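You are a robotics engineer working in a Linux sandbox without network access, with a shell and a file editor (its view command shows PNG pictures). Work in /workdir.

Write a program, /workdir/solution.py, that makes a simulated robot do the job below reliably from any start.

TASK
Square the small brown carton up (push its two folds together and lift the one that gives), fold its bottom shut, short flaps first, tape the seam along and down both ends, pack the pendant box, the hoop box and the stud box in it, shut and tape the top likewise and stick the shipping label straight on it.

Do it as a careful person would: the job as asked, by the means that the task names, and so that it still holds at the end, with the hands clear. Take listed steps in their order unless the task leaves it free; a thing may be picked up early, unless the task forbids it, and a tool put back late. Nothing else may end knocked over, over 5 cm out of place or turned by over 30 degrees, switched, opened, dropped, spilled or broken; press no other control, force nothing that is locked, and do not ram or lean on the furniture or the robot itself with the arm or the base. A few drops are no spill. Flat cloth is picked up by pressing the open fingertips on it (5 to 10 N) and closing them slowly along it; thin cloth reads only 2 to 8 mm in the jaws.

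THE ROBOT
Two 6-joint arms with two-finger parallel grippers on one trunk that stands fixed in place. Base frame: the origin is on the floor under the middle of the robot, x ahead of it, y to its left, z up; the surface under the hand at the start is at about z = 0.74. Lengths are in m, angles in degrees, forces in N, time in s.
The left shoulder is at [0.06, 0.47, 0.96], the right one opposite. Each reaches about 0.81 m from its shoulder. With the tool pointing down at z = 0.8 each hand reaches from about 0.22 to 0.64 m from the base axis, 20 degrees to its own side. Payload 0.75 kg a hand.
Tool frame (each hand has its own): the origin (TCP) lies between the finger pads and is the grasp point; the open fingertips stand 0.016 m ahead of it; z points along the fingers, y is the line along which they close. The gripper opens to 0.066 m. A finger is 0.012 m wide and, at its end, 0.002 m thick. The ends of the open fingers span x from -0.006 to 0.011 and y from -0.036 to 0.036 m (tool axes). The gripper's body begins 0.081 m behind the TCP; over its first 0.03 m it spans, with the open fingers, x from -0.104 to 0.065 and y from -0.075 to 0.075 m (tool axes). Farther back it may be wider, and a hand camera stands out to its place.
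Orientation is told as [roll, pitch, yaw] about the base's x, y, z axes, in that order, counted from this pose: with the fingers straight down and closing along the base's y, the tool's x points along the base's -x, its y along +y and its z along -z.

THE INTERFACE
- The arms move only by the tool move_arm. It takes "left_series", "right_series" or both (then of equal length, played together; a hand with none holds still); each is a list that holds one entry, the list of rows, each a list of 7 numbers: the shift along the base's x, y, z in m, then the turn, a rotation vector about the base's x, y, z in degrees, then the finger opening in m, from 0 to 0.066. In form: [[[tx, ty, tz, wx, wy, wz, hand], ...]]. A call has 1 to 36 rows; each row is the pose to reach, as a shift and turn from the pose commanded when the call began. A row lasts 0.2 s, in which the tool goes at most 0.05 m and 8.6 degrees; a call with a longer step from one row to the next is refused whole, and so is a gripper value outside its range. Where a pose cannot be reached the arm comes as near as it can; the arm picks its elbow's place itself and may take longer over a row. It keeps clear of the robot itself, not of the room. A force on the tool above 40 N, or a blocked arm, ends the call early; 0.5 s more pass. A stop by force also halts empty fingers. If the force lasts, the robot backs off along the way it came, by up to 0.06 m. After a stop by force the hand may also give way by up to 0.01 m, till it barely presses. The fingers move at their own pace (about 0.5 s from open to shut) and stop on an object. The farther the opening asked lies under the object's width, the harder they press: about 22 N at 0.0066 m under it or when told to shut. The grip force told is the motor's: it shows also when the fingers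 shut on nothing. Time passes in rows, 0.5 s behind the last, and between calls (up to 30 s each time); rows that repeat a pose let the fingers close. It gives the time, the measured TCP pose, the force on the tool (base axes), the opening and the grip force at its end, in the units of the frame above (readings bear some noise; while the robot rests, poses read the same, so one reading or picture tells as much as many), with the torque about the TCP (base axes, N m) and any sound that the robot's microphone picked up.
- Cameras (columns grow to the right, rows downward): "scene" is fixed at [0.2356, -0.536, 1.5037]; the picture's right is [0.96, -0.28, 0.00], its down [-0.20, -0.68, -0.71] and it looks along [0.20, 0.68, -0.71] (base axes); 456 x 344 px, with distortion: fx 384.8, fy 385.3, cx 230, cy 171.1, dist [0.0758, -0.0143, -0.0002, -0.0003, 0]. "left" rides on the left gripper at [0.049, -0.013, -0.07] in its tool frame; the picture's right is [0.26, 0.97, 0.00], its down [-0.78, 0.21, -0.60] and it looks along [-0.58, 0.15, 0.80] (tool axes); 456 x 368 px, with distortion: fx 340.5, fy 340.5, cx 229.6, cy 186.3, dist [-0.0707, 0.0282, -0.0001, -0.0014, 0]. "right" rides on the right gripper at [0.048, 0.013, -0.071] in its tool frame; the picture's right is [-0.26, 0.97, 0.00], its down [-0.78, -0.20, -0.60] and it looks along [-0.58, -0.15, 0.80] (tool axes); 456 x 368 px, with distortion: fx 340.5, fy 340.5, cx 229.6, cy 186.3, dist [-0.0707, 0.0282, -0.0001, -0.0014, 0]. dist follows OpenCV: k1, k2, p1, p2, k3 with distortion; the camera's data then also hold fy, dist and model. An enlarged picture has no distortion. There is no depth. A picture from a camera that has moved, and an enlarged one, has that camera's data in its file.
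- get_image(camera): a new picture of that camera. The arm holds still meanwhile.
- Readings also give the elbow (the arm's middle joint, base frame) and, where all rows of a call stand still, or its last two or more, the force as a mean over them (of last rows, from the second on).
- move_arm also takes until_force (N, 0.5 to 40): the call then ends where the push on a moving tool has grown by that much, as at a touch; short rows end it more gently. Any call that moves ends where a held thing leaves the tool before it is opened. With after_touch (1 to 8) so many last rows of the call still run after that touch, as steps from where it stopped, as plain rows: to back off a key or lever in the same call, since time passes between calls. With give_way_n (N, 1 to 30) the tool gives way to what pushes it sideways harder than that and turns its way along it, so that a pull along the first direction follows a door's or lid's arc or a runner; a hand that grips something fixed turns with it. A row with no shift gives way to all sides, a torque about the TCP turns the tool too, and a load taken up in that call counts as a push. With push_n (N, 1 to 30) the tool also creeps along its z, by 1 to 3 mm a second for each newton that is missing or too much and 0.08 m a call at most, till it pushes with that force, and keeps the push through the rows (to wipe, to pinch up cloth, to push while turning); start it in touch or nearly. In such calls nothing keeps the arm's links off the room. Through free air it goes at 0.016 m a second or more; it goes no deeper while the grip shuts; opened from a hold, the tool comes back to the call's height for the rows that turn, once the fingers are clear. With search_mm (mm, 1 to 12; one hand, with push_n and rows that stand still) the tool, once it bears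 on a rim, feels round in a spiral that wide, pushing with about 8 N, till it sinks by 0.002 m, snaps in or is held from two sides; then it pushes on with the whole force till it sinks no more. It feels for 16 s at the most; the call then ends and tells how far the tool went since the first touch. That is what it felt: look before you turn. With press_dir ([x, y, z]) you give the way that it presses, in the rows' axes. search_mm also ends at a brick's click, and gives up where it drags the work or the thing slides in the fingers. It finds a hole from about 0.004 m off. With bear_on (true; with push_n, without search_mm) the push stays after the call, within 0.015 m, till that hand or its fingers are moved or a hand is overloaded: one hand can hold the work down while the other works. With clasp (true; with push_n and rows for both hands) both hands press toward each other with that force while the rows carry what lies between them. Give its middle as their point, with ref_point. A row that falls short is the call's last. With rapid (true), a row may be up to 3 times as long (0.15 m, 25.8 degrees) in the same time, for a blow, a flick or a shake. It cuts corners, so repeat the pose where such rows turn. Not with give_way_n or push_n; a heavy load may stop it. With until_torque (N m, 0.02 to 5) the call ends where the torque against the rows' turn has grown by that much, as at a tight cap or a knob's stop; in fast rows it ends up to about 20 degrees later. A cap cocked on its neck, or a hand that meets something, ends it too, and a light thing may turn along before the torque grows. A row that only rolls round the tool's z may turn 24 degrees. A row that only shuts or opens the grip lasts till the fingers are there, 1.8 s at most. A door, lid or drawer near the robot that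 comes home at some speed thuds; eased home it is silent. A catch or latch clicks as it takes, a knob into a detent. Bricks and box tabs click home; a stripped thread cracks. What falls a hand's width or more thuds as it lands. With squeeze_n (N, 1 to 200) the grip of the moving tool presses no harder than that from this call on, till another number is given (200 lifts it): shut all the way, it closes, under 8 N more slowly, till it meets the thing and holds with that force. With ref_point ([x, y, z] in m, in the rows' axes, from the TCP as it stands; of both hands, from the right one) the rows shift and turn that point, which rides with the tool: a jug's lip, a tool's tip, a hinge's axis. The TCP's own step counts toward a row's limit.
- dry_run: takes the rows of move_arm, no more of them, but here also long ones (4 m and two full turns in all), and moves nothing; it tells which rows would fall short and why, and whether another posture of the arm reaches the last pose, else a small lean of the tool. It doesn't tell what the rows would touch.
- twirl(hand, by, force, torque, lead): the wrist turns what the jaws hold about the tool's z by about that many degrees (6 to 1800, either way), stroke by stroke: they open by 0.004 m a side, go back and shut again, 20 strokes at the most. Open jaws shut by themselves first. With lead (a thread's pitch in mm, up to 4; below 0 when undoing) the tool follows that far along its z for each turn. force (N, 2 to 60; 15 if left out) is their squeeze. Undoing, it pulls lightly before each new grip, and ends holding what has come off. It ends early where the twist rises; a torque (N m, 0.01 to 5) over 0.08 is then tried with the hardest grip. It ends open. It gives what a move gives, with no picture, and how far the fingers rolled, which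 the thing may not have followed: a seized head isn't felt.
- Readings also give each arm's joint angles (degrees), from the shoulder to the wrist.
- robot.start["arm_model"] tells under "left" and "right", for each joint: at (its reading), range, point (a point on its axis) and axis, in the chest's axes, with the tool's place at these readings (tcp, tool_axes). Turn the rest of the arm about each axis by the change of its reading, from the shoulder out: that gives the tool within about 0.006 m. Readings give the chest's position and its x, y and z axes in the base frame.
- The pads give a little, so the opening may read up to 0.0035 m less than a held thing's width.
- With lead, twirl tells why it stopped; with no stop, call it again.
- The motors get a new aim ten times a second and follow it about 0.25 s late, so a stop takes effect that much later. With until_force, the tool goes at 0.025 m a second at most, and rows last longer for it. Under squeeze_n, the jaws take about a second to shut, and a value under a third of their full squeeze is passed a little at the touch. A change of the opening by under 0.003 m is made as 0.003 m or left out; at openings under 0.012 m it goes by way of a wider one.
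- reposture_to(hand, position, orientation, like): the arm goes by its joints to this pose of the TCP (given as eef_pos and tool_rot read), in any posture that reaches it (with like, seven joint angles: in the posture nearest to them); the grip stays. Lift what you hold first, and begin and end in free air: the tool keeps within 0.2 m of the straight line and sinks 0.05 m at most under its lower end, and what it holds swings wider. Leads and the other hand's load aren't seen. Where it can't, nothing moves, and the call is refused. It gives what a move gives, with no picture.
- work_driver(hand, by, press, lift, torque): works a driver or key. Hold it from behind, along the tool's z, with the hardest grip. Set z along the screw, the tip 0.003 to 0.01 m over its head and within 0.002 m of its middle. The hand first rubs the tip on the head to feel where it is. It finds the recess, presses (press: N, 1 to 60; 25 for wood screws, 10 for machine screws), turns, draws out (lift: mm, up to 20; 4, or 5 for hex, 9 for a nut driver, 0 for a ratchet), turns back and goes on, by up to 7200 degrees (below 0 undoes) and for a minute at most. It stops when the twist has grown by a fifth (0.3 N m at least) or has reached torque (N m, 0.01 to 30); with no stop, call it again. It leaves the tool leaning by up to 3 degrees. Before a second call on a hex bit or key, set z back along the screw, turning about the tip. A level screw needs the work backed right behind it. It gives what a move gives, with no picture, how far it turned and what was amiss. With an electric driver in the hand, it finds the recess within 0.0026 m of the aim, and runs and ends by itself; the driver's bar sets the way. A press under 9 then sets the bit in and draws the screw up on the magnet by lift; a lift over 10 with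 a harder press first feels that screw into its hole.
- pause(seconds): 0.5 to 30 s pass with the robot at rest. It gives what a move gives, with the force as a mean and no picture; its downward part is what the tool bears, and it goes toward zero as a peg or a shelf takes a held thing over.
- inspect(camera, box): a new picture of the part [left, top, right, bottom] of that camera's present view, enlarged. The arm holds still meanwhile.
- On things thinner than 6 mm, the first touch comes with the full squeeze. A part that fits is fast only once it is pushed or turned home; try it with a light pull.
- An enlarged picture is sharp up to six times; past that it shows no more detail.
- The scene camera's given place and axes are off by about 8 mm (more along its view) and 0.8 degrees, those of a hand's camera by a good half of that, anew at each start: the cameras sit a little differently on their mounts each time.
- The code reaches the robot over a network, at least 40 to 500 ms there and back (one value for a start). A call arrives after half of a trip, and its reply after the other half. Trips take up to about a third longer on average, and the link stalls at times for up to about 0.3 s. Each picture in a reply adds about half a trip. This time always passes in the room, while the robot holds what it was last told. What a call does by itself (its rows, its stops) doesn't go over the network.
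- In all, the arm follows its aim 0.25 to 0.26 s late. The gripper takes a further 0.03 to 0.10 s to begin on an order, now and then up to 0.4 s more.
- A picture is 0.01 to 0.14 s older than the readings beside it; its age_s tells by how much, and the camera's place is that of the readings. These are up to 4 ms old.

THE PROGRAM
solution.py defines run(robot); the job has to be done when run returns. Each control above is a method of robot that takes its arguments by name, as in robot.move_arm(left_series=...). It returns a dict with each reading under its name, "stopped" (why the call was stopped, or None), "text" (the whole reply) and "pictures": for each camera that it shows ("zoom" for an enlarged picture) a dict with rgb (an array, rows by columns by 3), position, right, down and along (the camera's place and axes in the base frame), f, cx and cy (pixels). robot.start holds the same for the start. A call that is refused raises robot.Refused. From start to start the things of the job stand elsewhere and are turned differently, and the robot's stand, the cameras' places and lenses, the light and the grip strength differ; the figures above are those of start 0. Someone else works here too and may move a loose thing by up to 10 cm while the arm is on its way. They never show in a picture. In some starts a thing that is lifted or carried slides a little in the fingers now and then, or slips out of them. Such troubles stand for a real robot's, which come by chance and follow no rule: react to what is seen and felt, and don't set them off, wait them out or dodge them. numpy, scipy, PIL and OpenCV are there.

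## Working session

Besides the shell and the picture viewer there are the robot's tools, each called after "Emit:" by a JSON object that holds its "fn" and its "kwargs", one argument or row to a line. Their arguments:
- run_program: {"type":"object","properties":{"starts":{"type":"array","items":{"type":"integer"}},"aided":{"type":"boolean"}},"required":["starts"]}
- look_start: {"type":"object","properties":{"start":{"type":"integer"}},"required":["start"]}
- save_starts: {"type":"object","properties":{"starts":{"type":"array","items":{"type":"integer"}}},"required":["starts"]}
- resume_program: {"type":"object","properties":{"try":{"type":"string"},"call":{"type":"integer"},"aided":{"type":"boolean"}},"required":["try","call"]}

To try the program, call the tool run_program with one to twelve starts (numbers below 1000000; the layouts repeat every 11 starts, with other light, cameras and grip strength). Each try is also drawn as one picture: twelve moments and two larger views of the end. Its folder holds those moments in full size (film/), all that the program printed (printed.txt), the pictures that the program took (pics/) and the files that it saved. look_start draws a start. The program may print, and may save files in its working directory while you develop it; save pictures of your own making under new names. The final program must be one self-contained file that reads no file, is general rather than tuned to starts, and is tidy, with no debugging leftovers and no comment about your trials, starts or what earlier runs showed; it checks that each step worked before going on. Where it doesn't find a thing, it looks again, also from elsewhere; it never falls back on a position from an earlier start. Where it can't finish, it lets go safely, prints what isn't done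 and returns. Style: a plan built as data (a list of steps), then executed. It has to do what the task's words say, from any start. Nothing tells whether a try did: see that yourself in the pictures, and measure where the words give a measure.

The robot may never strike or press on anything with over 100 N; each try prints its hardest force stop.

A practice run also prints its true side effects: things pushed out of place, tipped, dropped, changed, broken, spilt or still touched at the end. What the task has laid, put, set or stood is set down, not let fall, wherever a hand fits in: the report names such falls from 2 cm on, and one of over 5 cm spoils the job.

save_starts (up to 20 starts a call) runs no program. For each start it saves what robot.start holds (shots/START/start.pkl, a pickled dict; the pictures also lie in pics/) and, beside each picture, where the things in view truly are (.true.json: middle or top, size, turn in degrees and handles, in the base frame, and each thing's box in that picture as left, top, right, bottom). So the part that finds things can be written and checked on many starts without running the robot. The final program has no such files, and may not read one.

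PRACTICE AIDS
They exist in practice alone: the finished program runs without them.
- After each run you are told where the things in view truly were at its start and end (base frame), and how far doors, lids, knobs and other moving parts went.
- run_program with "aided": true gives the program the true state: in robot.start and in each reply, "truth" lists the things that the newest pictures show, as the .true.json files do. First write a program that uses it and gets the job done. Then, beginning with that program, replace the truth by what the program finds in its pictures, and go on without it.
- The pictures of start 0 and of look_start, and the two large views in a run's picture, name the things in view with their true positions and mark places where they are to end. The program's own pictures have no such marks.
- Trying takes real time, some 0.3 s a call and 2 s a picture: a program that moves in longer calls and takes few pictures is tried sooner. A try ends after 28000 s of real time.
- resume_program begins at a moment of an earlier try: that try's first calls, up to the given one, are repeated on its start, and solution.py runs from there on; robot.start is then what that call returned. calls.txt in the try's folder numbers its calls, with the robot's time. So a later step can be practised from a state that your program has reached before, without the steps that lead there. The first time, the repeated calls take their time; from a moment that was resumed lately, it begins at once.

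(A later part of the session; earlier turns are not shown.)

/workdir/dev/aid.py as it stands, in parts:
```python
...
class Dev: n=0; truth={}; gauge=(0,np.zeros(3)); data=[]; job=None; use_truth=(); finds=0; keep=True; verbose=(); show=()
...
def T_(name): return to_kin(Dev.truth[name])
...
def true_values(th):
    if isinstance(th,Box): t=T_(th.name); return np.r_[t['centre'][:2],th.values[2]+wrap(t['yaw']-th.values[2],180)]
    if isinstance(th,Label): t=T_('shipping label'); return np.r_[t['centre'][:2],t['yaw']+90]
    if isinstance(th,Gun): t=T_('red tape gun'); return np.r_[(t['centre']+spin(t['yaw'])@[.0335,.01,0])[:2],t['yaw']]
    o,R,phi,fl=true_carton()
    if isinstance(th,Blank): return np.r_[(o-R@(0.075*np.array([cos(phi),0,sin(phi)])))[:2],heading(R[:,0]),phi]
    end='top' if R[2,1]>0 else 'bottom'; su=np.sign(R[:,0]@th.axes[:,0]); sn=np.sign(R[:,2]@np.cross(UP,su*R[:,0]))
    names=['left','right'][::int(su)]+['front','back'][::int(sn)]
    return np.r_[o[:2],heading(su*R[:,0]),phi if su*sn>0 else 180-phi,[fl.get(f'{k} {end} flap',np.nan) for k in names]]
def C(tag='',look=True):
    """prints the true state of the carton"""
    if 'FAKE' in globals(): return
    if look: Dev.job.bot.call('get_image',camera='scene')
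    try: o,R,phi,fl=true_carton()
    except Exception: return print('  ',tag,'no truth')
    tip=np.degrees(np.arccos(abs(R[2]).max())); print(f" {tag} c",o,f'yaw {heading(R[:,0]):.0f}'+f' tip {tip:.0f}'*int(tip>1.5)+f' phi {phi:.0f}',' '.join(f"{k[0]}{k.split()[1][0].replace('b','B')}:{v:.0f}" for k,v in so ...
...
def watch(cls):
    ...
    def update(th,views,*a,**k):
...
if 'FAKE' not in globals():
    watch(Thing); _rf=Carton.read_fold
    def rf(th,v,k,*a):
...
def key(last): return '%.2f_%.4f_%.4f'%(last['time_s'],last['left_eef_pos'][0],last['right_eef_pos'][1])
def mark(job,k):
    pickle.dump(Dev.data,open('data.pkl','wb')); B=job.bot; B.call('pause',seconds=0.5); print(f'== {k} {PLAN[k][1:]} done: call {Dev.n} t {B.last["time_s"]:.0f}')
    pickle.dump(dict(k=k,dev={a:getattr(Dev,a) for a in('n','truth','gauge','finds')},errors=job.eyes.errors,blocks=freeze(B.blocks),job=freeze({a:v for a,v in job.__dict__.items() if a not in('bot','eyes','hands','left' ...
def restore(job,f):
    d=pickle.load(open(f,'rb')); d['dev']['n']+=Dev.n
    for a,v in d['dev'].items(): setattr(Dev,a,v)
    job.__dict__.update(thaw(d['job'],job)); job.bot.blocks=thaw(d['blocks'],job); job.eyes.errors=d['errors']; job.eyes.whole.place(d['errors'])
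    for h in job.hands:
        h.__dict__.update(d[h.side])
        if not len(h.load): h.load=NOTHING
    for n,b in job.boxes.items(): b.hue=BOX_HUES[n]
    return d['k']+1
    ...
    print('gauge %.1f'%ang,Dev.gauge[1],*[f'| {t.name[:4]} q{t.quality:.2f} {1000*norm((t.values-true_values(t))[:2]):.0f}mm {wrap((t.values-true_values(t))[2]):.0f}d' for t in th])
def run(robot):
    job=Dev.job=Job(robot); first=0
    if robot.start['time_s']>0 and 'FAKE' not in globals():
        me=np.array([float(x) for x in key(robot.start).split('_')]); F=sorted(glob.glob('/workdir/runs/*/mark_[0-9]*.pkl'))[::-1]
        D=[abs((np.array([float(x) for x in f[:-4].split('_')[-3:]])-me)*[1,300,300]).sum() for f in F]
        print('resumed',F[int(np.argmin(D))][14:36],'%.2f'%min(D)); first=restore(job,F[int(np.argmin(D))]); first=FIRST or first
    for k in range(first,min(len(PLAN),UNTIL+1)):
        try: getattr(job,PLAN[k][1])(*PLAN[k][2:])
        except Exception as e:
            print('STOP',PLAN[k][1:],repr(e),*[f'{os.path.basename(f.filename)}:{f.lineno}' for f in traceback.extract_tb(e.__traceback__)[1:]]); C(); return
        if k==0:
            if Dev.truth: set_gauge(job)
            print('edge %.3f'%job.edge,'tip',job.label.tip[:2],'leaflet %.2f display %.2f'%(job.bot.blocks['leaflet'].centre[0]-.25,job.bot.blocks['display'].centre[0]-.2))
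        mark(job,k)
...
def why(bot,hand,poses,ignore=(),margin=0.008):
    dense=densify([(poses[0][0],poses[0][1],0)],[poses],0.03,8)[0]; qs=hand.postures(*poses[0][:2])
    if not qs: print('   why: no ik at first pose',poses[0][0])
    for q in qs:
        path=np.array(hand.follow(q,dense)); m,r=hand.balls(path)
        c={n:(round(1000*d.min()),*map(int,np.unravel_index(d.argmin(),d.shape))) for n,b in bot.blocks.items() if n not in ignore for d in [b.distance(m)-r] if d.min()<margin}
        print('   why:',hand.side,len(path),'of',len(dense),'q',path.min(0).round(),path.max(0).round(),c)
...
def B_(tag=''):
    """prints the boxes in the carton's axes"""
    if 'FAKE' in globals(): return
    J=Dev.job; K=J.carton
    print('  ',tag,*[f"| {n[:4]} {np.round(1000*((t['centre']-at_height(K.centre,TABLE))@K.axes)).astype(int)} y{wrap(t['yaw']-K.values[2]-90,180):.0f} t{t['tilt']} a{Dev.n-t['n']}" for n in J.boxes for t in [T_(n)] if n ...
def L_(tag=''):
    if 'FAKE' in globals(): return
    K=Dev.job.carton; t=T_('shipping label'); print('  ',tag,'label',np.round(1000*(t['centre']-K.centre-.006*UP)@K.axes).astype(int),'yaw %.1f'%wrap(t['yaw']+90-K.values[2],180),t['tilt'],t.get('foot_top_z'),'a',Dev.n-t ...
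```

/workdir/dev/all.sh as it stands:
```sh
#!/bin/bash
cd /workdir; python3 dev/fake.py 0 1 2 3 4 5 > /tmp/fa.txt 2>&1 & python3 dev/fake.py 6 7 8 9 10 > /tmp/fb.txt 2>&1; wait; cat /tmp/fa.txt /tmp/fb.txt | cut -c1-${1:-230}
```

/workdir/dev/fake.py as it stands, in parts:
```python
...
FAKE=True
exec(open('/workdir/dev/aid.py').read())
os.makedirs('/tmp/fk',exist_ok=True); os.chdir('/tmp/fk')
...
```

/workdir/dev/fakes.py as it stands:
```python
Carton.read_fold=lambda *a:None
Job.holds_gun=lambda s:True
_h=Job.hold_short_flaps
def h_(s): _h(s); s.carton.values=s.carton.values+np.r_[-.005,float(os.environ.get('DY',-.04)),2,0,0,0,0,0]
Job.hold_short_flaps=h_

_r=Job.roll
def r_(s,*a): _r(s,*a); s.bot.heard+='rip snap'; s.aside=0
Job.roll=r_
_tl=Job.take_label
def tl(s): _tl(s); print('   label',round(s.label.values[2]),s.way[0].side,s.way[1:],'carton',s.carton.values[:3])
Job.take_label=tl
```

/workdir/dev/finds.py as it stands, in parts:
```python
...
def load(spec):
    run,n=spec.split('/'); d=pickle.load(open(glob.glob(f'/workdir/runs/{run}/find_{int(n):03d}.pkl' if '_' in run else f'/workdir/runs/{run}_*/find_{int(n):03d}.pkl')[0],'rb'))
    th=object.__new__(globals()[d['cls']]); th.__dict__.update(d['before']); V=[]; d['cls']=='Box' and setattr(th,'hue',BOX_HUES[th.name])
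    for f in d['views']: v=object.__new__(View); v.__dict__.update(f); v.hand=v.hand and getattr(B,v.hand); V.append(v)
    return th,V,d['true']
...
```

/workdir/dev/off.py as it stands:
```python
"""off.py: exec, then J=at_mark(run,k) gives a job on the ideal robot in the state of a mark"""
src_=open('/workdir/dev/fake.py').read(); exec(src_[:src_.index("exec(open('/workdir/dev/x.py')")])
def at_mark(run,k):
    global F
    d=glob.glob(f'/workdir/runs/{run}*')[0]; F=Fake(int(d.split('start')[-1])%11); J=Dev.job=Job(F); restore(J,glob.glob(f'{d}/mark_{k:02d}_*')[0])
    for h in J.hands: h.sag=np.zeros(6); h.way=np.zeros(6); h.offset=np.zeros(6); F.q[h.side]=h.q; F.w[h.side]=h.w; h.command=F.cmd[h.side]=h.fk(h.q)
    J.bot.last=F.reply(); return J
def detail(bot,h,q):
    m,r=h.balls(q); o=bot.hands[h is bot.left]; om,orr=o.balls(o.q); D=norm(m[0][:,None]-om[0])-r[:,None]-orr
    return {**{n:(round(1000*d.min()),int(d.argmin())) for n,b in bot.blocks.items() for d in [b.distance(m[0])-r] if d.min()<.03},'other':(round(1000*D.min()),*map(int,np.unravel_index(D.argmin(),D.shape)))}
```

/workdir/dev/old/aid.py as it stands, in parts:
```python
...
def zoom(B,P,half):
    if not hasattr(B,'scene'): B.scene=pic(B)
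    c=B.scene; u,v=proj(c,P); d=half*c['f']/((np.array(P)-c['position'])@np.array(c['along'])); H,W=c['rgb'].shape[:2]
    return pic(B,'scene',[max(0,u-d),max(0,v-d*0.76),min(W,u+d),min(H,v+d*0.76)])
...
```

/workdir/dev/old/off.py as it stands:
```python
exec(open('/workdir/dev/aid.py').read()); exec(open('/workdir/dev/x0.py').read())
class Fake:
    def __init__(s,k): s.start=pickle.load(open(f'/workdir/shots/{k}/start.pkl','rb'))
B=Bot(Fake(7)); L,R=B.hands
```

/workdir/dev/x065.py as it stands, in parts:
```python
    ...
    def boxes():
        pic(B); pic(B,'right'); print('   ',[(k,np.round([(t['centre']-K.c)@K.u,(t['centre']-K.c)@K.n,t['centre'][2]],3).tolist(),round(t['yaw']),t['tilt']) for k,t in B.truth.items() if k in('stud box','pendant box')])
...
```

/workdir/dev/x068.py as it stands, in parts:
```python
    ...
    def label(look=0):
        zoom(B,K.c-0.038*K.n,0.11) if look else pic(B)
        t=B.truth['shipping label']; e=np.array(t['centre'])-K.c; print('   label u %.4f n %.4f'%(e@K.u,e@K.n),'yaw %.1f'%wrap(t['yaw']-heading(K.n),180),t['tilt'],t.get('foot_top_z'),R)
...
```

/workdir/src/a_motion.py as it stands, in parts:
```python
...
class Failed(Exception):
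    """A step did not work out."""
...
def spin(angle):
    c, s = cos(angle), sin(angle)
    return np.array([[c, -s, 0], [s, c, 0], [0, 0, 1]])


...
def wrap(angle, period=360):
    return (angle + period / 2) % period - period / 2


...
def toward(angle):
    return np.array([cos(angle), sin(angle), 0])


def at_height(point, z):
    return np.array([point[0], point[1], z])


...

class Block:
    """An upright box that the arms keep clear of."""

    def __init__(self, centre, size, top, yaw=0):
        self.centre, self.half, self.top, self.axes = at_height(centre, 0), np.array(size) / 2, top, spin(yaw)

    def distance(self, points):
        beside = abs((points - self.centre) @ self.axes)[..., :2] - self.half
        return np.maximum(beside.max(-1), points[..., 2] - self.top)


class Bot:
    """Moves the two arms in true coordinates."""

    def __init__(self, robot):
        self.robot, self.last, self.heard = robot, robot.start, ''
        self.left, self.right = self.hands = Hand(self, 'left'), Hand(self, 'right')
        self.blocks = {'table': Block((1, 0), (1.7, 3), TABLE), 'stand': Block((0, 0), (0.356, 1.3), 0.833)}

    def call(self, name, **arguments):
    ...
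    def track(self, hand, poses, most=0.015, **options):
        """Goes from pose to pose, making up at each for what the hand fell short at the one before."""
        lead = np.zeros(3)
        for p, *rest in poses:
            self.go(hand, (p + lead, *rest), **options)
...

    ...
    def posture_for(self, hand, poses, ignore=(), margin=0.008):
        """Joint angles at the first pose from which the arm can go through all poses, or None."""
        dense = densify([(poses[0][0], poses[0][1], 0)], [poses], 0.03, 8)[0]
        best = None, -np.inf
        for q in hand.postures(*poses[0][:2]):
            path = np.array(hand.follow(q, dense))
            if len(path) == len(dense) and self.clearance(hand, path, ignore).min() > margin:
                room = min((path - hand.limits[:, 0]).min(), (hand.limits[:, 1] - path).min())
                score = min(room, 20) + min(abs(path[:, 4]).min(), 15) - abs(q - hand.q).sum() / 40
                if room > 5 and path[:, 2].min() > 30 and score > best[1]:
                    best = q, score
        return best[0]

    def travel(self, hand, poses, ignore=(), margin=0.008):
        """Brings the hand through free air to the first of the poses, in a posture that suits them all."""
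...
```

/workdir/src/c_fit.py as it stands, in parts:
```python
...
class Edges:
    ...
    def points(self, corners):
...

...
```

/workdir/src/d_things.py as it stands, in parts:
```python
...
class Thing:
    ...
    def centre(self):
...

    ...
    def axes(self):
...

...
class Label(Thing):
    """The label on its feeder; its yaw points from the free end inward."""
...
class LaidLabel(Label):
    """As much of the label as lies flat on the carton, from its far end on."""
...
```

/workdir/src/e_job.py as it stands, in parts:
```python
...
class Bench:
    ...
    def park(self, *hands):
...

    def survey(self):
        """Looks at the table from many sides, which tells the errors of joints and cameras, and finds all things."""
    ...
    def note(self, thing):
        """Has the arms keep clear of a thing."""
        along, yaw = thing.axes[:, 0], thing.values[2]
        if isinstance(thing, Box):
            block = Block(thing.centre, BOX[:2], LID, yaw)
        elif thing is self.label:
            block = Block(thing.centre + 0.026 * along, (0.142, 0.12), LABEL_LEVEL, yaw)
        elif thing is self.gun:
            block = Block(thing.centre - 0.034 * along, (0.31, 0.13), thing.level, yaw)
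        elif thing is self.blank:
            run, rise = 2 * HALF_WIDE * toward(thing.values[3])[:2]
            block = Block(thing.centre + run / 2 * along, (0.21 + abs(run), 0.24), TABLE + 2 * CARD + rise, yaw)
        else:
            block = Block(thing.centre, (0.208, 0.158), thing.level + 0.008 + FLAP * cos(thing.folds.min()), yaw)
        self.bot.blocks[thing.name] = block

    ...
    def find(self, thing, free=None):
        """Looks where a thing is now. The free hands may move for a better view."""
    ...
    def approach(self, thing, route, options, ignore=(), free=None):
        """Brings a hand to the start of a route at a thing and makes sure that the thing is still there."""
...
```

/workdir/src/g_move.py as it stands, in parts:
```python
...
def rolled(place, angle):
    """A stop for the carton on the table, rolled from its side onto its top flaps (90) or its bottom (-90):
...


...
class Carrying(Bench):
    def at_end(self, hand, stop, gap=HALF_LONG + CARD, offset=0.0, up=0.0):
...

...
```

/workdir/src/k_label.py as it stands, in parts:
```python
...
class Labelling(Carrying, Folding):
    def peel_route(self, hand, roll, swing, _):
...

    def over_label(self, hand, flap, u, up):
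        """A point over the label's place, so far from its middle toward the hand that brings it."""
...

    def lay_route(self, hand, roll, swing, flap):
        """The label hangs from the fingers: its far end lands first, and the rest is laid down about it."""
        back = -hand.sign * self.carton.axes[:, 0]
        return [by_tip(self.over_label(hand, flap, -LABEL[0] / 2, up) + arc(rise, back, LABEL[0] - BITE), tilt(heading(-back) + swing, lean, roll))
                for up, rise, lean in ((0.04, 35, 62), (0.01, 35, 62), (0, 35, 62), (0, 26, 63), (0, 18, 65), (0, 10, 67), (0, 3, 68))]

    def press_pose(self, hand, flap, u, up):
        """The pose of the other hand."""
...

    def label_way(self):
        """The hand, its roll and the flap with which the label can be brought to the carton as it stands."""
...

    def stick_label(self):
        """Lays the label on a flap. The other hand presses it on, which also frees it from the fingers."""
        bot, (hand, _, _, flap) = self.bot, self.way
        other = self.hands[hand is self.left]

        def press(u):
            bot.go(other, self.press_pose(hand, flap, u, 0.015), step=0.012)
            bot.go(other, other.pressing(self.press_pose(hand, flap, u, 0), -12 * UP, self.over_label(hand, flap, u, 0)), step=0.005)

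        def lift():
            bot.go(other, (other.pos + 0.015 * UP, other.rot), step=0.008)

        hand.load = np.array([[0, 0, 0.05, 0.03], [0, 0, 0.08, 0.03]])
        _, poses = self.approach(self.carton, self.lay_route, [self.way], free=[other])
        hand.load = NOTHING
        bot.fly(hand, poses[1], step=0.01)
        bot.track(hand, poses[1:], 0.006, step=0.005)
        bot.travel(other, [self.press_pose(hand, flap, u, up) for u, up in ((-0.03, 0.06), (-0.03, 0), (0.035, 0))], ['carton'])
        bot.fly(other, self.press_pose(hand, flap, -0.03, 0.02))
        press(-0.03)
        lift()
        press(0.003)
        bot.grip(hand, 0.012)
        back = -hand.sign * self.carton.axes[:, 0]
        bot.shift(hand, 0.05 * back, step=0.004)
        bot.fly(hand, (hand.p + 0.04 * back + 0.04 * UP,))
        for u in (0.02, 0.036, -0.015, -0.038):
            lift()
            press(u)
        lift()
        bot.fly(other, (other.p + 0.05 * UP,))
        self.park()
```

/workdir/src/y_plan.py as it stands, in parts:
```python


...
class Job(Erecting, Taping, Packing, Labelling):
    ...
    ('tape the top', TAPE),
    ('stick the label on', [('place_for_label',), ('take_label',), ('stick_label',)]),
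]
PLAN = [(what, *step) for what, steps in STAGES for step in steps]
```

View /workdir/pics/m.png

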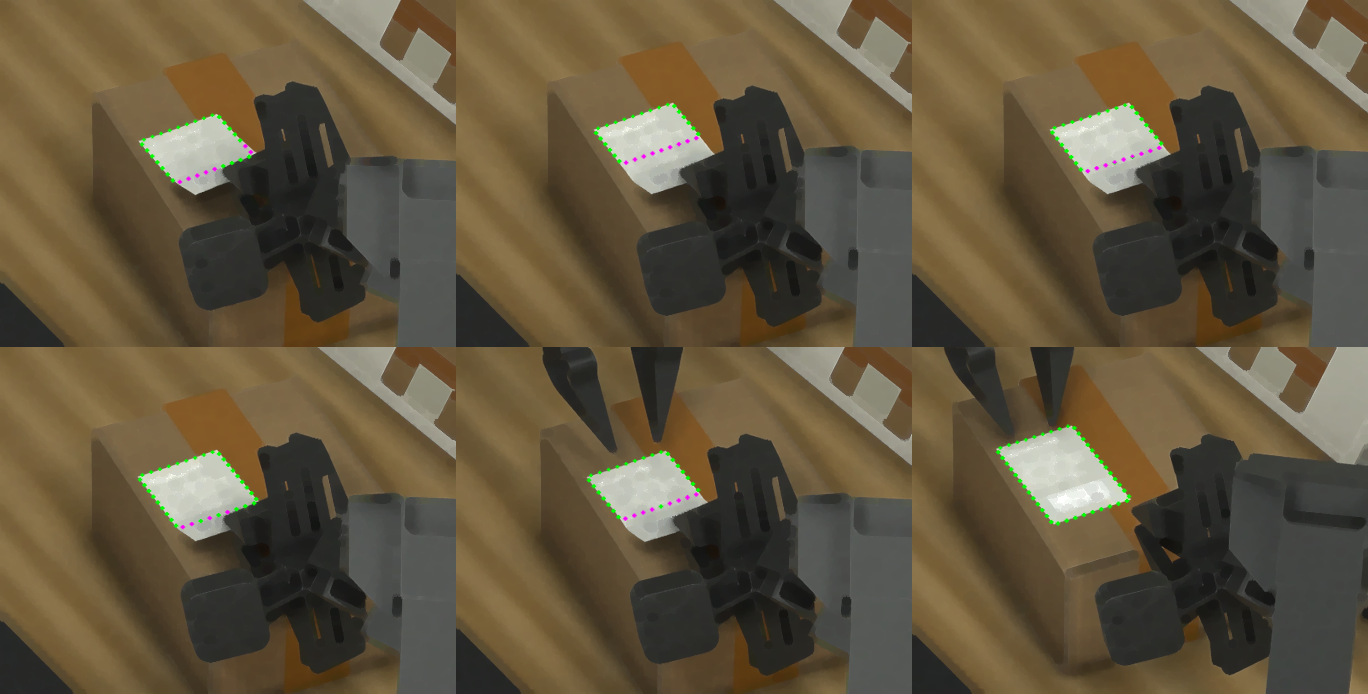

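```bash
cd /workdir; python3 - <<'E'
s=open('src/k_label.py').read()
s=s.replace('''    def lay_route(self, hand, roll, swing, flap):
        """The label hangs from the fingers: its far end lands first, and the rest is laid down about it."""
        back = -hand.sign * self.carton.axes[:, 0]
''','''    def lay_route(self, hand, roll, swing, flap, skew=0.0):
        """The label hangs from the fingers: its far end lands first, and the rest is laid down about it."""
        back = -hand.sign * toward(self.carton.values[2] - skew)
''')
a=s.index("    def stick_label")
s=s[:a]+'''    def label_skew(self, length):
        """Sees how far from straight the label lies on the carton, over that length. None if it does not show."""
        hand, _, _, flap = self.way
        laid = LaidLabel(np.r_[self.over_label(hand, flap, 0, 0)[:2], self.carton.values[2] + 90 - 90 * hand.sign], length)
        view = self.eyes.zoom(laid.centre, laid.radius)
        if view and laid.update([view], far=False):
            return wrap(laid.values[2] - self.carton.values[2], 180)

    def lay_label(self):
        """Lays the label on a flap, and again if it is not straight."""
        bot, hand, total = self.bot, self.way[0], 0
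        hand.load = np.array([[0, 0, 0.05, 0.03], [0, 0, 0.08, 0.03]])
        _, poses = self.approach(self.carton, self.lay_route, [self.way], free=[self.hands[hand is self.left]])
        hand.load = NOTHING
        for last in (False, False, True):
            bot.fly(hand, poses[1], step=0.01)
            bot.track(hand, poses[1:], 0.006, step=0.005)
            skew = self.label_skew(0.06)
            if last or skew is None or abs(skew) < 2.5:
                return
            bot.go(hand, *poses[-2:0:-1], step=0.006)
            total += skew
            poses = self.lay_route(*self.way, total)

'''+s[a:]
s=s.replace('''        """Lays the label on a flap. The other hand presses it on, which also frees it from the fingers."""''','''        """The other hand presses the label on, which also frees it from the fingers."""''')
s=s.replace('''        hand.load = np.array([[0, 0, 0.05, 0.03], [0, 0, 0.08, 0.03]])
        _, poses = self.approach(self.carton, self.lay_route, [self.way], free=[other])
        hand.load = NOTHING
        bot.fly(hand, poses[1], step=0.01)
        bot.track(hand, poses[1:], 0.006, step=0.005)
        bot.travel(other''','''        bot.travel(other''')
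s=s.replace('''        bot.fly(other, (other.p + 0.05 * UP,))
        self.park()
''','''        bot.fly(other, (other.p + 0.05 * UP,))
        self.park()
        self.find(self.carton)
        skew = self.label_skew(LABEL[0])
        if skew is None or abs(skew) > 6:
            raise Failed('the label does not lie straight on the carton')
''')
open('src/k_label.py','w').write(s)
s=open('src/y_plan.py').read()
s=s.replace("('take_label',), ('stick_label',)","('take_label',), ('lay_label',), ('stick_label',)")
open('src/y_plan.py','w').write(s)
s=open('dev/aid.py').read()
s=s.replace('''def run(robot):
    job=Dev.job=Job(robot); first=0
''','''def run(robot):
    if 'FAKE' in globals(): return run_(robot)
    out=sys.stdout; sys.stdout=open('log.txt','w',buffering=1)
    try: run_(robot)
    finally: sys.stdout=out; print(*[l[:200] for l in open('log.txt').read().split('\\n') if l.startswith(('STOP','RETRY','END'))],sep='\\n')
def run_(robot):
    job=Dev.job=Job(robot); first=0
''')
s=s.replace("        mark(job,k)\nUNTIL","        mark(job,k)\n        if PLAN[k][1] in('pack','stick_label') and 'FAKE' not in globals(): C(); (B_ if PLAN[k][1]=='pack' else L_)()\nUNTIL")
s=s.replace("    if isinstance(th,Label): t=T_('shipping label'); return np.r_[t['centre'][:2],t['yaw']+90]","    if isinstance(th,Label): t=T_('shipping label'); return np.r_[t['centre'][:2],th.values[2]+wrap(t['yaw']+90-th.values[2],180)]")
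s=s.replace("watch(Thing);","watch(Thing); Label.update=(lambda u:lambda th,*a,**k:(u(th,*a,**k),len(a[0])<10 and print('   refined',(th.values-true_values(th))*[1000,1000,1]))[0])(Label.update);")
open('dev/aid.py','w').write(s)
E
cat > dev/last.sh <<'E'
#!/bin/bash
# last.sh lines width [run pattern]
D=$(ls -d /workdir/runs/${3:-}* | tail -1); cut -c1-${2:-190} $D/log.txt | tail -${1:-60}
E
cat >> dev/fakes.py <<'E'
Job.label_skew=lambda s,l:0
E
cat > dev/x.py <<'E'
Dev.show=('roll',); Dev.verbose=()
E
dev/all.sh 150 | grep -E "^--|STOP|why|calls|jump|label "
```

```text
-- 0 edge 0.245 tip [ 0.487 -0.066] leaflet 0.62 display 0.49
   label 4 right (-90, 0, -1) carton [   0.395    0.105 -102.   ]
   calls 550 rows 1709 pics 112 27s
-- 1 edge 0.200 tip [ 0.487 -0.116] leaflet 0.62 display 0.44
   label 14 right (90, 0, -1) carton [   0.395    0.105 -102.   ]
   calls 545 rows 1675 pics 112 32s
-- 2 edge 0.290 tip [ 0.578 -0.075] leaflet 0.62 display 0.53
   label -3 right (-90, 0, -1) carton [   0.41     0.105 -102.   ]
   calls 563 rows 1732 pics 114 34s
-- 3 edge 0.230 tip [ 0.565 -0.042] leaflet 0.62 display 0.47
   label -10 right (90, 12, -1) carton [  0.31   0.12 -90.  ]
   calls 593 rows 1779 pics 121 28s
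-- 4 edge 0.200 tip [0.542 0.067] leaflet 0.62 display 0.44
   label -14 left (90, -12, -1) carton [  0.34  -0.06 -90.  ]
   calls 602 rows 1781 pics 123 26s
-- 5 edge 0.180 tip [ 0.47  -0.053] leaflet 0.62 display 0.44
   label 7 right (-90, 0, -1) carton [   0.395    0.105 -102.   ]
   calls 558 rows 1719 pics 115 29s
-- 6 edge 0.265 tip [ 0.58  -0.067] leaflet 0.62 display 0.51
STOP ('place_for_label',) Failed('the label and the carton cannot both be reached') k_label.py:56
   calls 500 rows 1556 pics 110 29s
-- 7 edge 0.200 tip [ 0.527 -0.06 ] leaflet 0.62 display 0.44
   label -1 right (-90, 0, -1) carton [   0.395    0.105 -102.   ]
   calls 572 rows 1727 pics 112 30s
-- 8 edge 0.200 tip [0.543 0.041] leaflet 0.62 display 0.44
   label 2 left (90, 0, -1) carton [  0.34  -0.12 -90.  ]
   calls 589 rows 1772 pics 119 27s
-- 9 edge 0.225 tip [0.613 0.081] leaflet 0.62 display 0.47
   label 0 left (90, 0, -1) carton [  0.31   0.06 -90.  ]
   lay_label {'approach:124 l leaflet': 4}
   calls 571 rows 1733 pics 114 26s
-- 10 edge 0.200 tip [0.52  0.001] leaflet 0.62 display 0.44
   label -13 left (90, -12, -1) carton [  0.34  -0.12 -90.  ]
   calls 583 rows 1770 pics 117 31s
```

```bash
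cd /workdir; cat > /tmp/t.py <<'E'
exec(open('/workdir/dev/off.py').read())
F=Fake(6); J=Dev.job=Job(F); J.survey(); K=J.carton; K.legs=False; print(J.label.values,J.edge,J.label.tip)
for n in J.boxes: del J.bot.blocks[n]
for p in ((.395,.105,-102),(.345,.12,-90),(.345,.2,-90)):
    K.values=np.r_[p,90,90,90,90,90]; J.note(K); print(p)
    for h in J.hands:
        for roll in (90,-90):
            way=(h,roll,0,-1)
            print(' ',h.side,roll,[J.bot.posture_for(*r,0.012) is not None for r in ((h,J.peel_route(*way),['label']),(h,J.lay_route(*way),['carton']))])
            if h is J.right: why(J.bot,h,J.peel_route(*way),['label'],.012)
E
python3 /tmp/t.py
```

```text
[  0.623  -0.079 -15.393] 0.265 [ 0.58  -0.067  0.815]
(0.395, 0.105, -102)
  left 90 [False, True]
  left -90 [False, True]
  right 90 [False, True]
   why: right 10 of 10 q [  52.   54.   49.  -71.   60. -170.] [  58.   64.   61.  -68.   65. -162.] {'carton': (-3, 1, 6)}
   why: right 10 of 10 q [ 52.  54.  49. 109. -65.  10.] [ 58.  64.  61. 112. -60.  18.] {'carton': (-3, 1, 6)}
  right -90 [False, True]
   why: right 10 of 10 q [ 52.  54.  49. -71.  60.  10.] [ 58.  64.  61. -68.  65.  18.] {'carton': (-3, 1, 7)}
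   why: right 10 of 10 q [  52.   54.   49.  109.  -65. -170.] [  58.   64.   61.  112.  -60. -162.] {'carton': (-3, 1, 7)}
(0.345, 0.12, -90)
  left 90 [False, True]
  left -90 [False, True]
  right 90 [False, True]
   why: right 10 of 10 q [  52.   54.   49.  -71.   60. -170.] [  58.   64.   61.  -68.   65. -162.] {}
   why: right 10 of 10 q [ 52.  54.  49. 109. -65.  10.] [ 58.  64.  61. 112. -60.  18.] {}
  right -90 [False, True]
   why: right 10 of 10 q [ 52.  54.  49. -71.  60.  10.] [ 58.  64.  61. -68.  65.  18.] {}
   why: right 10 of 10 q [  52.   54.   49.  109.  -65. -170.] [  58.   64.   61.  112.  -60. -162.] {}
(0.345, 0.2, -90)
  left 90 [False, True]
  left -90 [False, True]
  right 90 [False, True]
   why: right 10 of 10 q [  52.   54.   49.  -71.   60. -170.] [  58.   64.   61.  -68.   65. -162.] {}
   why: right 10 of 10 q [ 52.  54.  49. 109. -65.  10.] [ 58.  64.  61. 112. -60.  18.] {}
  right -90 [False, True]
   why: right 10 of 10 q [ 52.  54.  49. -71.  60.  10.] [ 58.  64.  61. -68.  65.  18.] {}
   why: right 10 of 10 q [  52.   54.   49.  109.  -65. -170.] [  58.   64.   61.  112.  -60. -162.] {}
```

```bash
cd /workdir; python3 - <<'E'
s=open('src/a_motion.py').read()
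s=s.replace("room = min((path - hand.limits[:, 0]).min(), (hand.limits[:, 1] - path).min())","room = (np.minimum(path - hand.limits[:, 0], hand.limits[:, 1] - path) * [2, 2, 2, 1, 1, 1]).min()")
open('src/a_motion.py','w').write(s)
E
python3 -c "
import pickle; print(pickle.load(open('shots/6/start.pkl','rb'))['arm_model']['right']['range'])"; python3 dev/fake.py 6 | grep -E "^--|STOP|why|calls|jump|label "
```

```text
[[-175.0, 175.0], [-104.0, 70.0], [0.0, 0.0], [2.0, 178.0], [-175.0, 175.0], [-105.0, 126.0], [-175.0, 175.0]]
-- 6 edge 0.265 tip [ 0.58  -0.067] leaflet 0.62 display 0.51
STOP ('place_for_label',) Failed('the label and the carton cannot both be reached') k_label.py:56
   calls 497 rows 1553 pics 110 27s
```

```bash
cd /workdir; cat >> /tmp/t.py <<'E'
for p in ((.345,.12,-90),(.345,.15,-90),(.375,.18,-90)):
    K.values=np.r_[p,90,90,90,90,90]; J.note(K); print(p,J.label_way(), J.bot.blocks['label'].distance(at_height(p, TABLE) + [[0.08, y, 0] for y in (-0.1, 0, 0.1)]).min())
    for h in J.hands: why(J.bot,h,[J.at_end(h, rolled(p, -90), gap) for gap in (0.16, 0.1)],['carton'])
    why(J.bot,J.left,[J.press_pose(J.right, -1, u, up) for u, up in ((-0.03, 0.06), (-0.03, 0), (0.035, 0))], ['carton'])
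print(J.edge,F.T['shipping label'])
E
python3 /tmp/t.py | grep -v "why: right 10"
```

```text
[  0.623  -0.079 -15.393] 0.265 [ 0.58  -0.067  0.815]
(0.395, 0.105, -102)
  left 90 [False, True]
  left -90 [False, True]
  right 90 [False, True]
  right -90 [False, True]
(0.345, 0.12, -90)
  left 90 [False, True]
  left -90 [False, True]
  right 90 [True, True]
  right -90 [True, True]
(0.345, 0.2, -90)
  left 90 [False, True]
  left -90 [False, True]
  right 90 [True, True]
  right -90 [True, True]
(0.345, 0.12, -90) (r [ 0.246 -0.47   1.005] lag [0 0 0] F [0 0 1] w 0.0660, 90, 0, -1) 0.1724892811111377
   why: left 3 of 3 q [  -4.   43.  130.   84.   78. -173.] [   8.   43.  130.   96.   80. -172.] {'tape gun': (-2, 0, 8)}
   why: left 3 of 3 q [ -4.  43. 130. -96. -80.   7.] [  8.  43. 130. -84. -78.   8.] {'tape gun': (-2, 0, 8)}
   why: right 3 of 3 q [  37.   46.  105.  122.   62. -163.] [  44.   49.  114.  127.   68. -159.] {}
   why: right 3 of 3 q [ 37.  46. 105. -58. -68.  17.] [ 44.  49. 114. -53. -62.  21.] {}
   why: left 6 of 6 q [ 38.   4. 118.  46.  29.  78.] [ 47.  18. 127.  60.  38.  95.] {}
   why: left 6 of 6 q [  38.    4.  118. -134.  -38. -102.] [  47.   18.  127. -120.  -29.  -85.] {}
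(0.345, 0.15, -90) (r [ 0.246 -0.47   1.005] lag [0 0 0] F [0 0 1] w 0.0660, 90, 0, -1) 0.1804524288235776
   why: left 3 of 3 q [ -10.   43.  129.   78.   79. -173.] [   2.   43.  130.   90.   81. -172.] {'tape gun': (-10, 0, 9)}
   why: left 3 of 3 q [ -10.   43.  129. -102.  -81.    7.] [  2.  43. 130. -90. -79.   8.] {'tape gun': (-10, 0, 9)}
   why: right 3 of 3 q [  41.   47.   99.  125.   58. -161.] [  47.   51.  110.  128.   65. -157.] {}
   why: right 3 of 3 q [ 41.  47.  99. -55. -65.  19.] [ 47.  51. 110. -52. -58.  23.] {}
   why: left 6 of 6 q [ 34.   1. 122.  47.  30.  73.] [ 43.  15. 131.  61.  40.  90.] {}
   why: left 6 of 6 q [  34.    1.  122. -133.  -40. -107.] [  43.   15.  131. -119.  -30.  -90.] {}
(0.375, 0.18, -90) (r [ 0.246 -0.47   1.005] lag [0 0 0] F [0 0 1] w 0.0660, 90, 0, -1) 0.15949174071657846
   why: left 3 of 3 q [ -15.   44.  122.   73.   80. -167.] [  -4.   44.  124.   84.   83. -166.] {'tape gun': (-34, 0, 9)}
   why: left 3 of 3 q [ -15.   44.  122. -107.  -83.   13.] [ -4.  44. 124. -96. -80.  14.] {'tape gun': (-34, 0, 9)}
   why: right 3 of 3 q [  41.   51.   87.  122.   54. -155.] [  47.   55.   99.  124.   61. -149.] {}
   why: right 3 of 3 q [ 41.  51.  87. -58. -61.  25.] [ 47.  55.  99. -56. -54.  31.] {}
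   why: left 6 of 6 q [ 26.   3. 121.  46.  34.  70.] [ 36.  16. 129.  57.  45.  84.] {}
   why: left 6 of 6 q [  26.    3.  121. -134.  -45. -110.] [  36.   16.  129. -123.  -34.  -96.] {}
0.265 {'name': 'shipping label', 'centre': [0.622, -0.084, 0.815], 'size': [0.06, 0.09, 0.0], 'yaw': -106.0, 'tilt': 0, 'foot_top_z': [0.814, 0.816], 'box': [252, 68, 279, 102]}
```

```bash
cd /workdir; python3 - <<'E'
s=open('src/a_motion.py').read()
a=s.index("class Block:"); b=s.index("class Bot:")
s=s[:a]+'''class Block:
    """One or more upright boxes that the arms keep clear of."""

    def __init__(self, centre, size, top, yaw=0):
        self.centre, self.half, self.top, self.axes = np.atleast_2d(centre)[:, :2], np.array(size) / 2, top, spin(yaw)[:2, :2]

    def distance(self, points):
        beside = abs((points[..., None, :2] - self.centre) @ self.axes) - self.half
        return np.maximum(beside.max(-1), points[..., 2:] - self.top).min(-1)


'''+s[b:]
open('src/a_motion.py','w').write(s)
s=open('src/e_job.py').read()
s=s.replace("block = Block(thing.centre - 0.034 * along, (0.31, 0.13), thing.level, yaw)","""middles = thing.centre + np.array([(-0.12, -0.027, 0), (0, 0, 0), (0.08, -0.04, 0)]) @ thing.axes.T
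            block = Block(middles, [(0.14, 0.03), (0.112, 0.112), (0.1, 0.08)], thing.level - np.array([0.01, 0, 0]), yaw)""")
open('src/e_job.py','w').write(s)
s=open('dev/aid.py').read()
s=s.replace(".centre[0]-.25",".centre[0,0]-.25").replace(".centre[0]-.2)",".centre[0,0]-.2)")
s=s.replace("    for n,b in job.boxes.items(): b.hue","    for b in job.bot.blocks.values(): b.centre=np.atleast_2d(b.centre)[:,:2]; b.axes=b.axes[:2,:2]\n    for n,b in job.boxes.items(): b.hue")
open('dev/aid.py','w').write(s)
E
dev/all.sh 150 | grep -E "^--|STOP|why|jump|label |gun"
```

```text
-- 0 edge 0.245 tip [ 0.487 -0.066] leaflet 0.62 display 0.49
   label 4 right (-90, 0, -1) carton [   0.395    0.105 -102.   ]
-- 1 edge 0.200 tip [ 0.487 -0.116] leaflet 0.62 display 0.44
   stand_up {'both:32 l tape gun': -2}
   fold_short_flaps {'fold_short_flaps:40 l tape gun': 0}
   turn_over {'clasp:38 l tape gun': 0}
   place_for_packing {'both:32 l tape gun': 1}
   place_for_folding {'both:32 l tape gun': 2}
   label 14 right (90, 0, -1) carton [   0.395    0.105 -102.   ]
-- 2 edge 0.290 tip [ 0.578 -0.075] leaflet 0.62 display 0.53
   stand_up {'both:32 l tape gun': -2}
   fold_short_flaps {'fold_short_flaps:40 l tape gun': 0}
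   turn_over {'clasp:38 l tape gun': 3, 'both:32 l tape gun': 2}
   place_for_folding {'both:32 l tape gun': 2}
   label -3 right (-90, 0, -1) carton [   0.41     0.105 -102.   ]
-- 3 edge 0.230 tip [ 0.565 -0.042] leaflet 0.62 display 0.47
   label -9 right (-90, 12, -1) carton [  0.4    0.12 -90.  ]
-- 4 edge 0.200 tip [0.542 0.067] leaflet 0.62 display 0.44
   label -14 left (90, -12, -1) carton [  0.34  -0.06 -90.  ]
-- 5 edge 0.180 tip [ 0.47  -0.053] leaflet 0.62 display 0.44
   stand_up {'both:32 l tape gun': -2}
   fold_short_flaps {'fold_short_flaps:40 l tape gun': 0}
   turn_over {'clasp:38 l tape gun': 0, 'both:32 l tape gun': 1}
   place_for_packing {'both:32 l tape gun': 2}
   place_for_folding {'both:32 l tape gun': 2}
   label 7 right (-90, 0, -1) carton [   0.395    0.105 -102.   ]
-- 6 edge 0.265 tip [ 0.58  -0.067] leaflet 0.62 display 0.51
   stand_up {'both:32 l tape gun': -2}
   fold_short_flaps {'fold_short_flaps:40 l tape gun': 0}
   turn_over {'both:32 l tape gun': 3}
   place_for_packing {'both:32 l tape gun': 1}
   place_for_folding {'both:32 l tape gun': 3}
   label -18 right (90, 0, -1) carton [  0.345   0.12  -90.   ]
-- 7 edge 0.200 tip [ 0.527 -0.06 ] leaflet 0.62 display 0.44
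   stand_up {'both:32 l tape gun': -2}
   fold_short_flaps {'fold_short_flaps:40 l tape gun': 0}
   place_for_packing {'both:32 l tape gun': 1}
   place_for_folding {'both:32 l tape gun': 2}
   label -1 right (-90, 0, -1) carton [   0.395    0.105 -102.   ]
-- 8 edge 0.200 tip [0.543 0.041] leaflet 0.62 display 0.44
   label 2 right (-90, 12, -1) carton [  0.34   0.18 -90.  ]
-- 9 edge 0.225 tip [0.613 0.081] leaflet 0.62 display 0.47
   label 0 left (90, 0, -1) carton [  0.31   0.09 -90.  ]
-- 10 edge 0.200 tip [0.52  0.001] leaflet 0.62 display 0.44
   stand_up {'both:32 l tape gun': 4}
   fold_short_flaps {'fold_short_flaps:40 l tape gun': 0}
   place_for_packing {'both:32 l tape gun': 1}
   place_for_folding {'both:32 l tape gun': 2}
   label -13 left (90, -12, -1) carton [  0.34  -0.12 -90.  ]
```

Emit:
{"fn": "run_program", "kwargs": {
  "starts": [22,23,24,25,26,28,29,30,31,32],
  "aided": true
}}

```text
start 22: the program ran to its end; ended at 366 s after 270 calls; force stops 0; side effects: order carton left bottom is still touched; order carton right bottom is still touched; order carton front bottom is still touched; picture: runs/099_start22/film.png
truly, at the start (base frame, m): pendant box middle [0.341, -0.163, 0.757], turned 95.0 degrees; small brown carton inside top [0.482, 0.287, 0.818], turned -123.0 degrees; hoop box middle [0.337, -0.034, 0.757], turned -151.0 degrees; stud box middle [0.439, -0.151, 0.757], turned 72.0 degrees; shipping label middle [0.536, -0.062, 0.815], turned -85.0 degrees; small brown carton back bottom flap middle [0.364, 0.185, 0.751], turned to 0.0 degrees (shut 90.0, open 0.0); small brown carton back wall middle [0.434, 0.14, 0.751], turned to 178.0 degrees (shut 90.0, open 0.0); small brown carton front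 bottom flap middle [0.445, 0.311, 0.742], turned to 0.0 degrees (shut 90.0, open 0.0); small brown carton back top flap middle [0.505, 0.095, 0.751], turned to 0.0 degrees (shut 90.0, open 0.0); hook bar middle [0.547, -0.52, 0.748], turned -90.0 degrees; small brown carton left bottom flap middle [0.462, 0.33, 0.748], turned to 0.0 degrees (shut 90.0, open 0.0); small brown carton left wall middle [0.529, 0.287, 0.748], turned to 2.0 degrees (shut 90.0, open 0.0); small brown carton front top flap middle [0.586, 0.221, 0.742], turned to 0.0 degrees (shut 90.0, open 0.0); small brown carton left top flap middle [0.596, 0.244, 0.748], turned to 0.0 degrees (shut 90.0, open 0.0); rack foot middle [0.655, -0.52, 0.859], turned -90.0 degrees; label feeder middle [0.574, -0.058, 0.777], turned -85.0 degrees
truly, at the end (base frame, m): small brown carton middle [0.314, 0.107, 0.861], turned -98.0 degrees; pendant box middle [0.317, -0.598, 0.757], turned 91.0 degrees; hoop box middle [0.315, -0.38, 0.757], turned -90.0 degrees; stud box middle [0.316, -0.489, 0.757], turned 90.0 degrees; shipping label middle [0.536, -0.062, 0.815], turned -85.0 degrees; small brown carton back bottom flap middle [0.466, 0.078, 0.944], turned to -1.2 degrees (shut 90.0, open 0.0); small brown carton left bottom flap middle [0.398, 0.156, 0.898], turned to 97.1 degrees (shut 90.0, open 0.0); small brown carton front bottom flap middle [0.319, 0.106, 0.944], turned to 7.1 degrees (shut 90.0, open 0.0); small brown carton back wall middle [0.465, 0.078, 0.861], turned to 92.6 degrees (shut 90.0, open 0.0); small brown carton right bottom flap middle [0.381, 0.02, 0.927], turned to 50.4 degrees (shut 90.0, open 0.0); small brown carton left wall middle [0.405, 0.193, 0.861], turned to 87.4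 degrees (shut 90.0, open 0.0); small brown carton right wall middle [0.375, -0.009, 0.861], turned to 87.3 degrees (shut 90.0, open 0.0); small brown carton back top flap middle [0.459, 0.079, 0.777], turned to 9.7 degrees (shut 90.0, open 0.0); small brown carton left top flap middle [0.405, 0.193, 0.781], turned to 0.0 degrees (shut 90.0, open 0.0); small brown carton front top flap middle [0.308, 0.108, 0.777], turned to -8.9 degrees (shut 90.0, open 0.0); small brown carton right top flap middle [0.375, -0.008, 0.781], turned to -0.0 degrees (shut 90.0, open 0.0)
truly, parts that move: small brown carton back bottom flap turns from 90 (shut) to 0 (open) degrees: 0 at the start, -1.2 to 0 on the way, -1.2 at the end; small brown carton back wall turns from 90 (shut) to 0 (open) degrees: 178 at the start, 45 to 178 on the way, 92.6 at the end; small brown carton front bottom flap turns from 90 (shut) to 0 (open) degrees: 0 at the start, -0.9 to 7.2 on the way, 7.1 at the end; small brown carton back top flap turns from 90 (shut) to 0 (open) degrees: 0 at the start, -0.7 to 9.7 on the way, 9.7 at the end; small brown carton left bottom flap turns from 90 (shut) to 0 (open) degrees: 0 at the start, 0 to 100.3 on the way, 97.1 at the end; small brown carton left wall turns from 90 (shut) to 0 (open) degrees: 2 at the start, 2 to 135 on the way, 87.4 at the end; small brown carton front top flap turns from 90 (shut) to 0 (open) degrees: 0 at the start, -8.9 to 2.2 on the way, -8.9 at the end; small brown carton left top flap turns from 90 (shut) to 0 (open) degrees: 0 at the start, 0 to 0 on the way, 0 at the end
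STOP ('fold_long_flaps',) Failed('the near long flap is stuck') h_close.py:90

start 23: the program ran to its end; ended at 270 s after 178 calls; force stops 0; side effects: none; picture: runs/099_start23/film.png
truly, at the start (base frame, m): pendant box middle [0.272, -0.022, 0.757], turned 99.0 degrees; small brown carton inside top [0.376, 0.25, 0.818], turned -82.0 degrees; hoop box middle [0.381, -0.129, 0.757], turned -95.0 degrees; stud box middle [0.269, -0.157, 0.757], turned 151.0 degrees; shipping label middle [0.536, -0.104, 0.815], turned -77.0 degrees; small brown carton right bottom flap middle [0.362, 0.071, 0.744], turned to -0.0 degrees (shut 90.0, open 0.0); small brown carton back bottom flap middle [0.354, 0.095, 0.751], turned to 0.0 degrees (shut 90.0, open 0.0); small brown carton left wall middle [0.411, 0.281, 0.748], turned to 2.0 degrees (shut 90.0, open 0.0); small brown carton left top flap middle [0.491, 0.292, 0.748], turned to 0.0 degrees (shut 90.0, open 0.0); small brown carton left bottom flap middle [0.332, 0.269, 0.748], turned to 0.0 degrees (shut 90.0, open 0.0); label feeder middle [0.573, -0.095, 0.777], turned -77.0 degrees; small brown carton front top flap middle [0.498, 0.268, 0.742], turned to 0.0 degrees (shut 90.0, open 0.0); small brown carton back wall middle [0.437, 0.107, 0.751], turned to 178.0 degrees (shut 90.0, open 0.0); small brown carton front bottom flap middle [0.332, 0.243, 0.742], turned to 0.0 degrees (shut 90.0, open 0.0); red tape gun middle [0.404, 0.504, 0.769], turned 10.0 degrees; black fan pendant middle [0.505, -0.315, 0.77], turned -90.0 degrees
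truly, at the end (base frame, m): small brown carton middle [0.343, 0.283, 0.742], turned -71.0 degrees; pendant box middle [0.285, -0.381, 0.757], turned 90.0 degrees; small brown carton inside top [0.305, 0.271, 0.818], turned -71.0 degrees; hoop box middle [0.284, -0.491, 0.757], turned -91.0 degrees; stud box middle [0.285, -0.601, 0.757], turned 90.0 degrees; shipping label middle [0.536, -0.104, 0.815], turned -77.0 degrees; small brown carton back wall middle [0.392, 0.142, 0.751], turned to 178.0 degrees (shut 90.0, open 0.0); small brown carton right wall middle [0.4, 0.118, 0.744], turned to 2.0 degrees (shut 90.0, open 0.0); small brown carton back top flap middle [0.471, 0.169, 0.751], turned to -0.2 degrees (shut 90.0, open 0.0); small brown carton back bottom flap middle [0.312, 0.114, 0.751], turned to 0.0 degrees (shut 90.0, open 0.0); small brown carton right top flap middle [0.475, 0.144, 0.744], turned to 0.2 degrees (shut 90.0, open 0.0); small brown carton right bottom flap middle [0.324, 0.092, 0.744], turned to 0.0 degrees (shut 90.0, open 0.0); small brown carton left wall middle [0.335, 0.307, 0.748], turned to 2.0 degrees (shut 90.0, open 0.0); small brown carton front top flap middle [0.422, 0.311, 0.742], turned to 0.1 degrees (shut 90.0, open 0.0); small brown carton front bottom flap middle [0.264, 0.256, 0.742], turned to 0.2 degrees (shut 90.0, open 0.0); small brown carton left top flap middle [0.41, 0.333, 0.748], turned to 0.0 degrees (shut 90.0, open 0.0)
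truly, parts that move: small brown carton right bottom flap turns from 90 (shut) to 0 (open) degrees: -0 at the start, -0 to -0 on the way, 0 at the end; small brown carton back bottom flap turns from 90 (shut) to 0 (open) degrees: 0 at the start, 0 to 0 on the way, 0 at the end; small brown carton left wall turns from 90 (shut) to 0 (open) degrees: 2 at the start, 2 to 2 on the way, 2 at the end; small brown carton left top flap turns from 90 (shut) to 0 (open) degrees: 0 at the start, 0 to 0 on the way, 0 at the end; small brown carton left bottom flap turns from 90 (shut) to 0 (open) degrees: 0 at the start, 0 to 0.2 on the way, 0.2 at the end; small brown carton front top flap turns from 90 (shut) to 0 (open) degrees: 0 at the start, 0 to 0.1 on the way, 0.1 at the end; small brown carton back wall turns from 90 (shut) to 0 (open) degrees: 178 at the start, 178 to 178 on the way, 178 at the end; small brown carton front bottom flap turns from 90 (shut) to 0 (open) degrees: 0 at the start, 0 to 0.2 on the way, 0.2 at the end
STOP ('slide_blank',) Failed('no hand gets at the carton') g_erect.py:17 e_job.py:142 <string>:206 e_job.py:131

start 24: the program did not end by itself; ended at 116 s after 81 calls; force stops 0; side effects: none; picture: runs/099_start24/film.png
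truly, at the start (base frame, m): pendant box middle [0.477, -0.168, 0.757], turned 6.0 degrees; small brown carton inside top [0.413, 0.228, 0.819], turned -64.0 degrees; hoop box middle [0.354, 0.016, 0.757], turned -90.0 degrees; stud box middle [0.539, -0.058, 0.757], turned -76.0 degrees; shipping label middle [0.619, -0.081, 0.815], turned -91.0 degrees; small brown carton left bottom flap middle [0.366, 0.233, 0.748], turned to 0.0 degrees (shut 90.0, open 0.0); small brown carton front bottom flap middle [0.373, 0.209, 0.742], turned to -0.0 degrees (shut 90.0, open 0.0); small brown carton back bottom flap middle [0.438, 0.074, 0.751], turned to 0.0 degrees (shut 90.0, open 0.0); small brown carton right bottom flap middle [0.453, 0.053, 0.744], turned to -0.0 degrees (shut 90.0, open 0.0); small brown carton left wall middle [0.438, 0.268, 0.748], turned to 2.0 degrees (shut 90.0, open 0.0); small brown carton back wall middle [0.514, 0.11, 0.751], turned to 178.0 degrees (shut 90.0, open 0.0); hook bar middle [0.597, -0.52, 0.748], turned -90.0 degrees; small brown carton left top flap middle [0.51, 0.303, 0.748], turned to 0.0 degrees (shut 90.0, open 0.0); small brown carton front top flap middle [0.524, 0.282, 0.742], turned to -0.0 degrees (shut 90.0, open 0.0)
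truly, at the end (base frame, m): small brown carton middle [0.449, 0.245, 0.742], turned -64.0 degrees; pendant box middle [0.477, -0.168, 0.757], turned 6.0 degrees; small brown carton inside top [0.413, 0.228, 0.819], turned -64.0 degrees; hoop box middle [0.354, 0.016, 0.757], turned -90.0 degrees; stud box middle [0.539, -0.058, 0.757], turned -76.0 degrees; shipping label middle [0.619, -0.081, 0.815], turned -91.0 degrees; small brown carton left bottom flap middle [0.366, 0.233, 0.748], turned to 0.0 degrees (shut 90.0, open 0.0); red tape gun middle [0.504, 0.504, 0.769], turned 10.0 degrees; small brown carton left wall middle [0.438, 0.268, 0.748], turned to 2.0 degrees (shut 90.0, open 0.0); small brown carton front bottom flap middle [0.373, 0.209, 0.742], turned to -0.0 degrees (shut 90.0, open 0.0); small brown carton left top flap middle [0.51, 0.303, 0.748], turned to 0.0 degrees (shut 90.0, open 0.0); small brown carton front top flap middle [0.524, 0.282, 0.742], turned to -0.0 degrees (shut 90.0, open 0.0)
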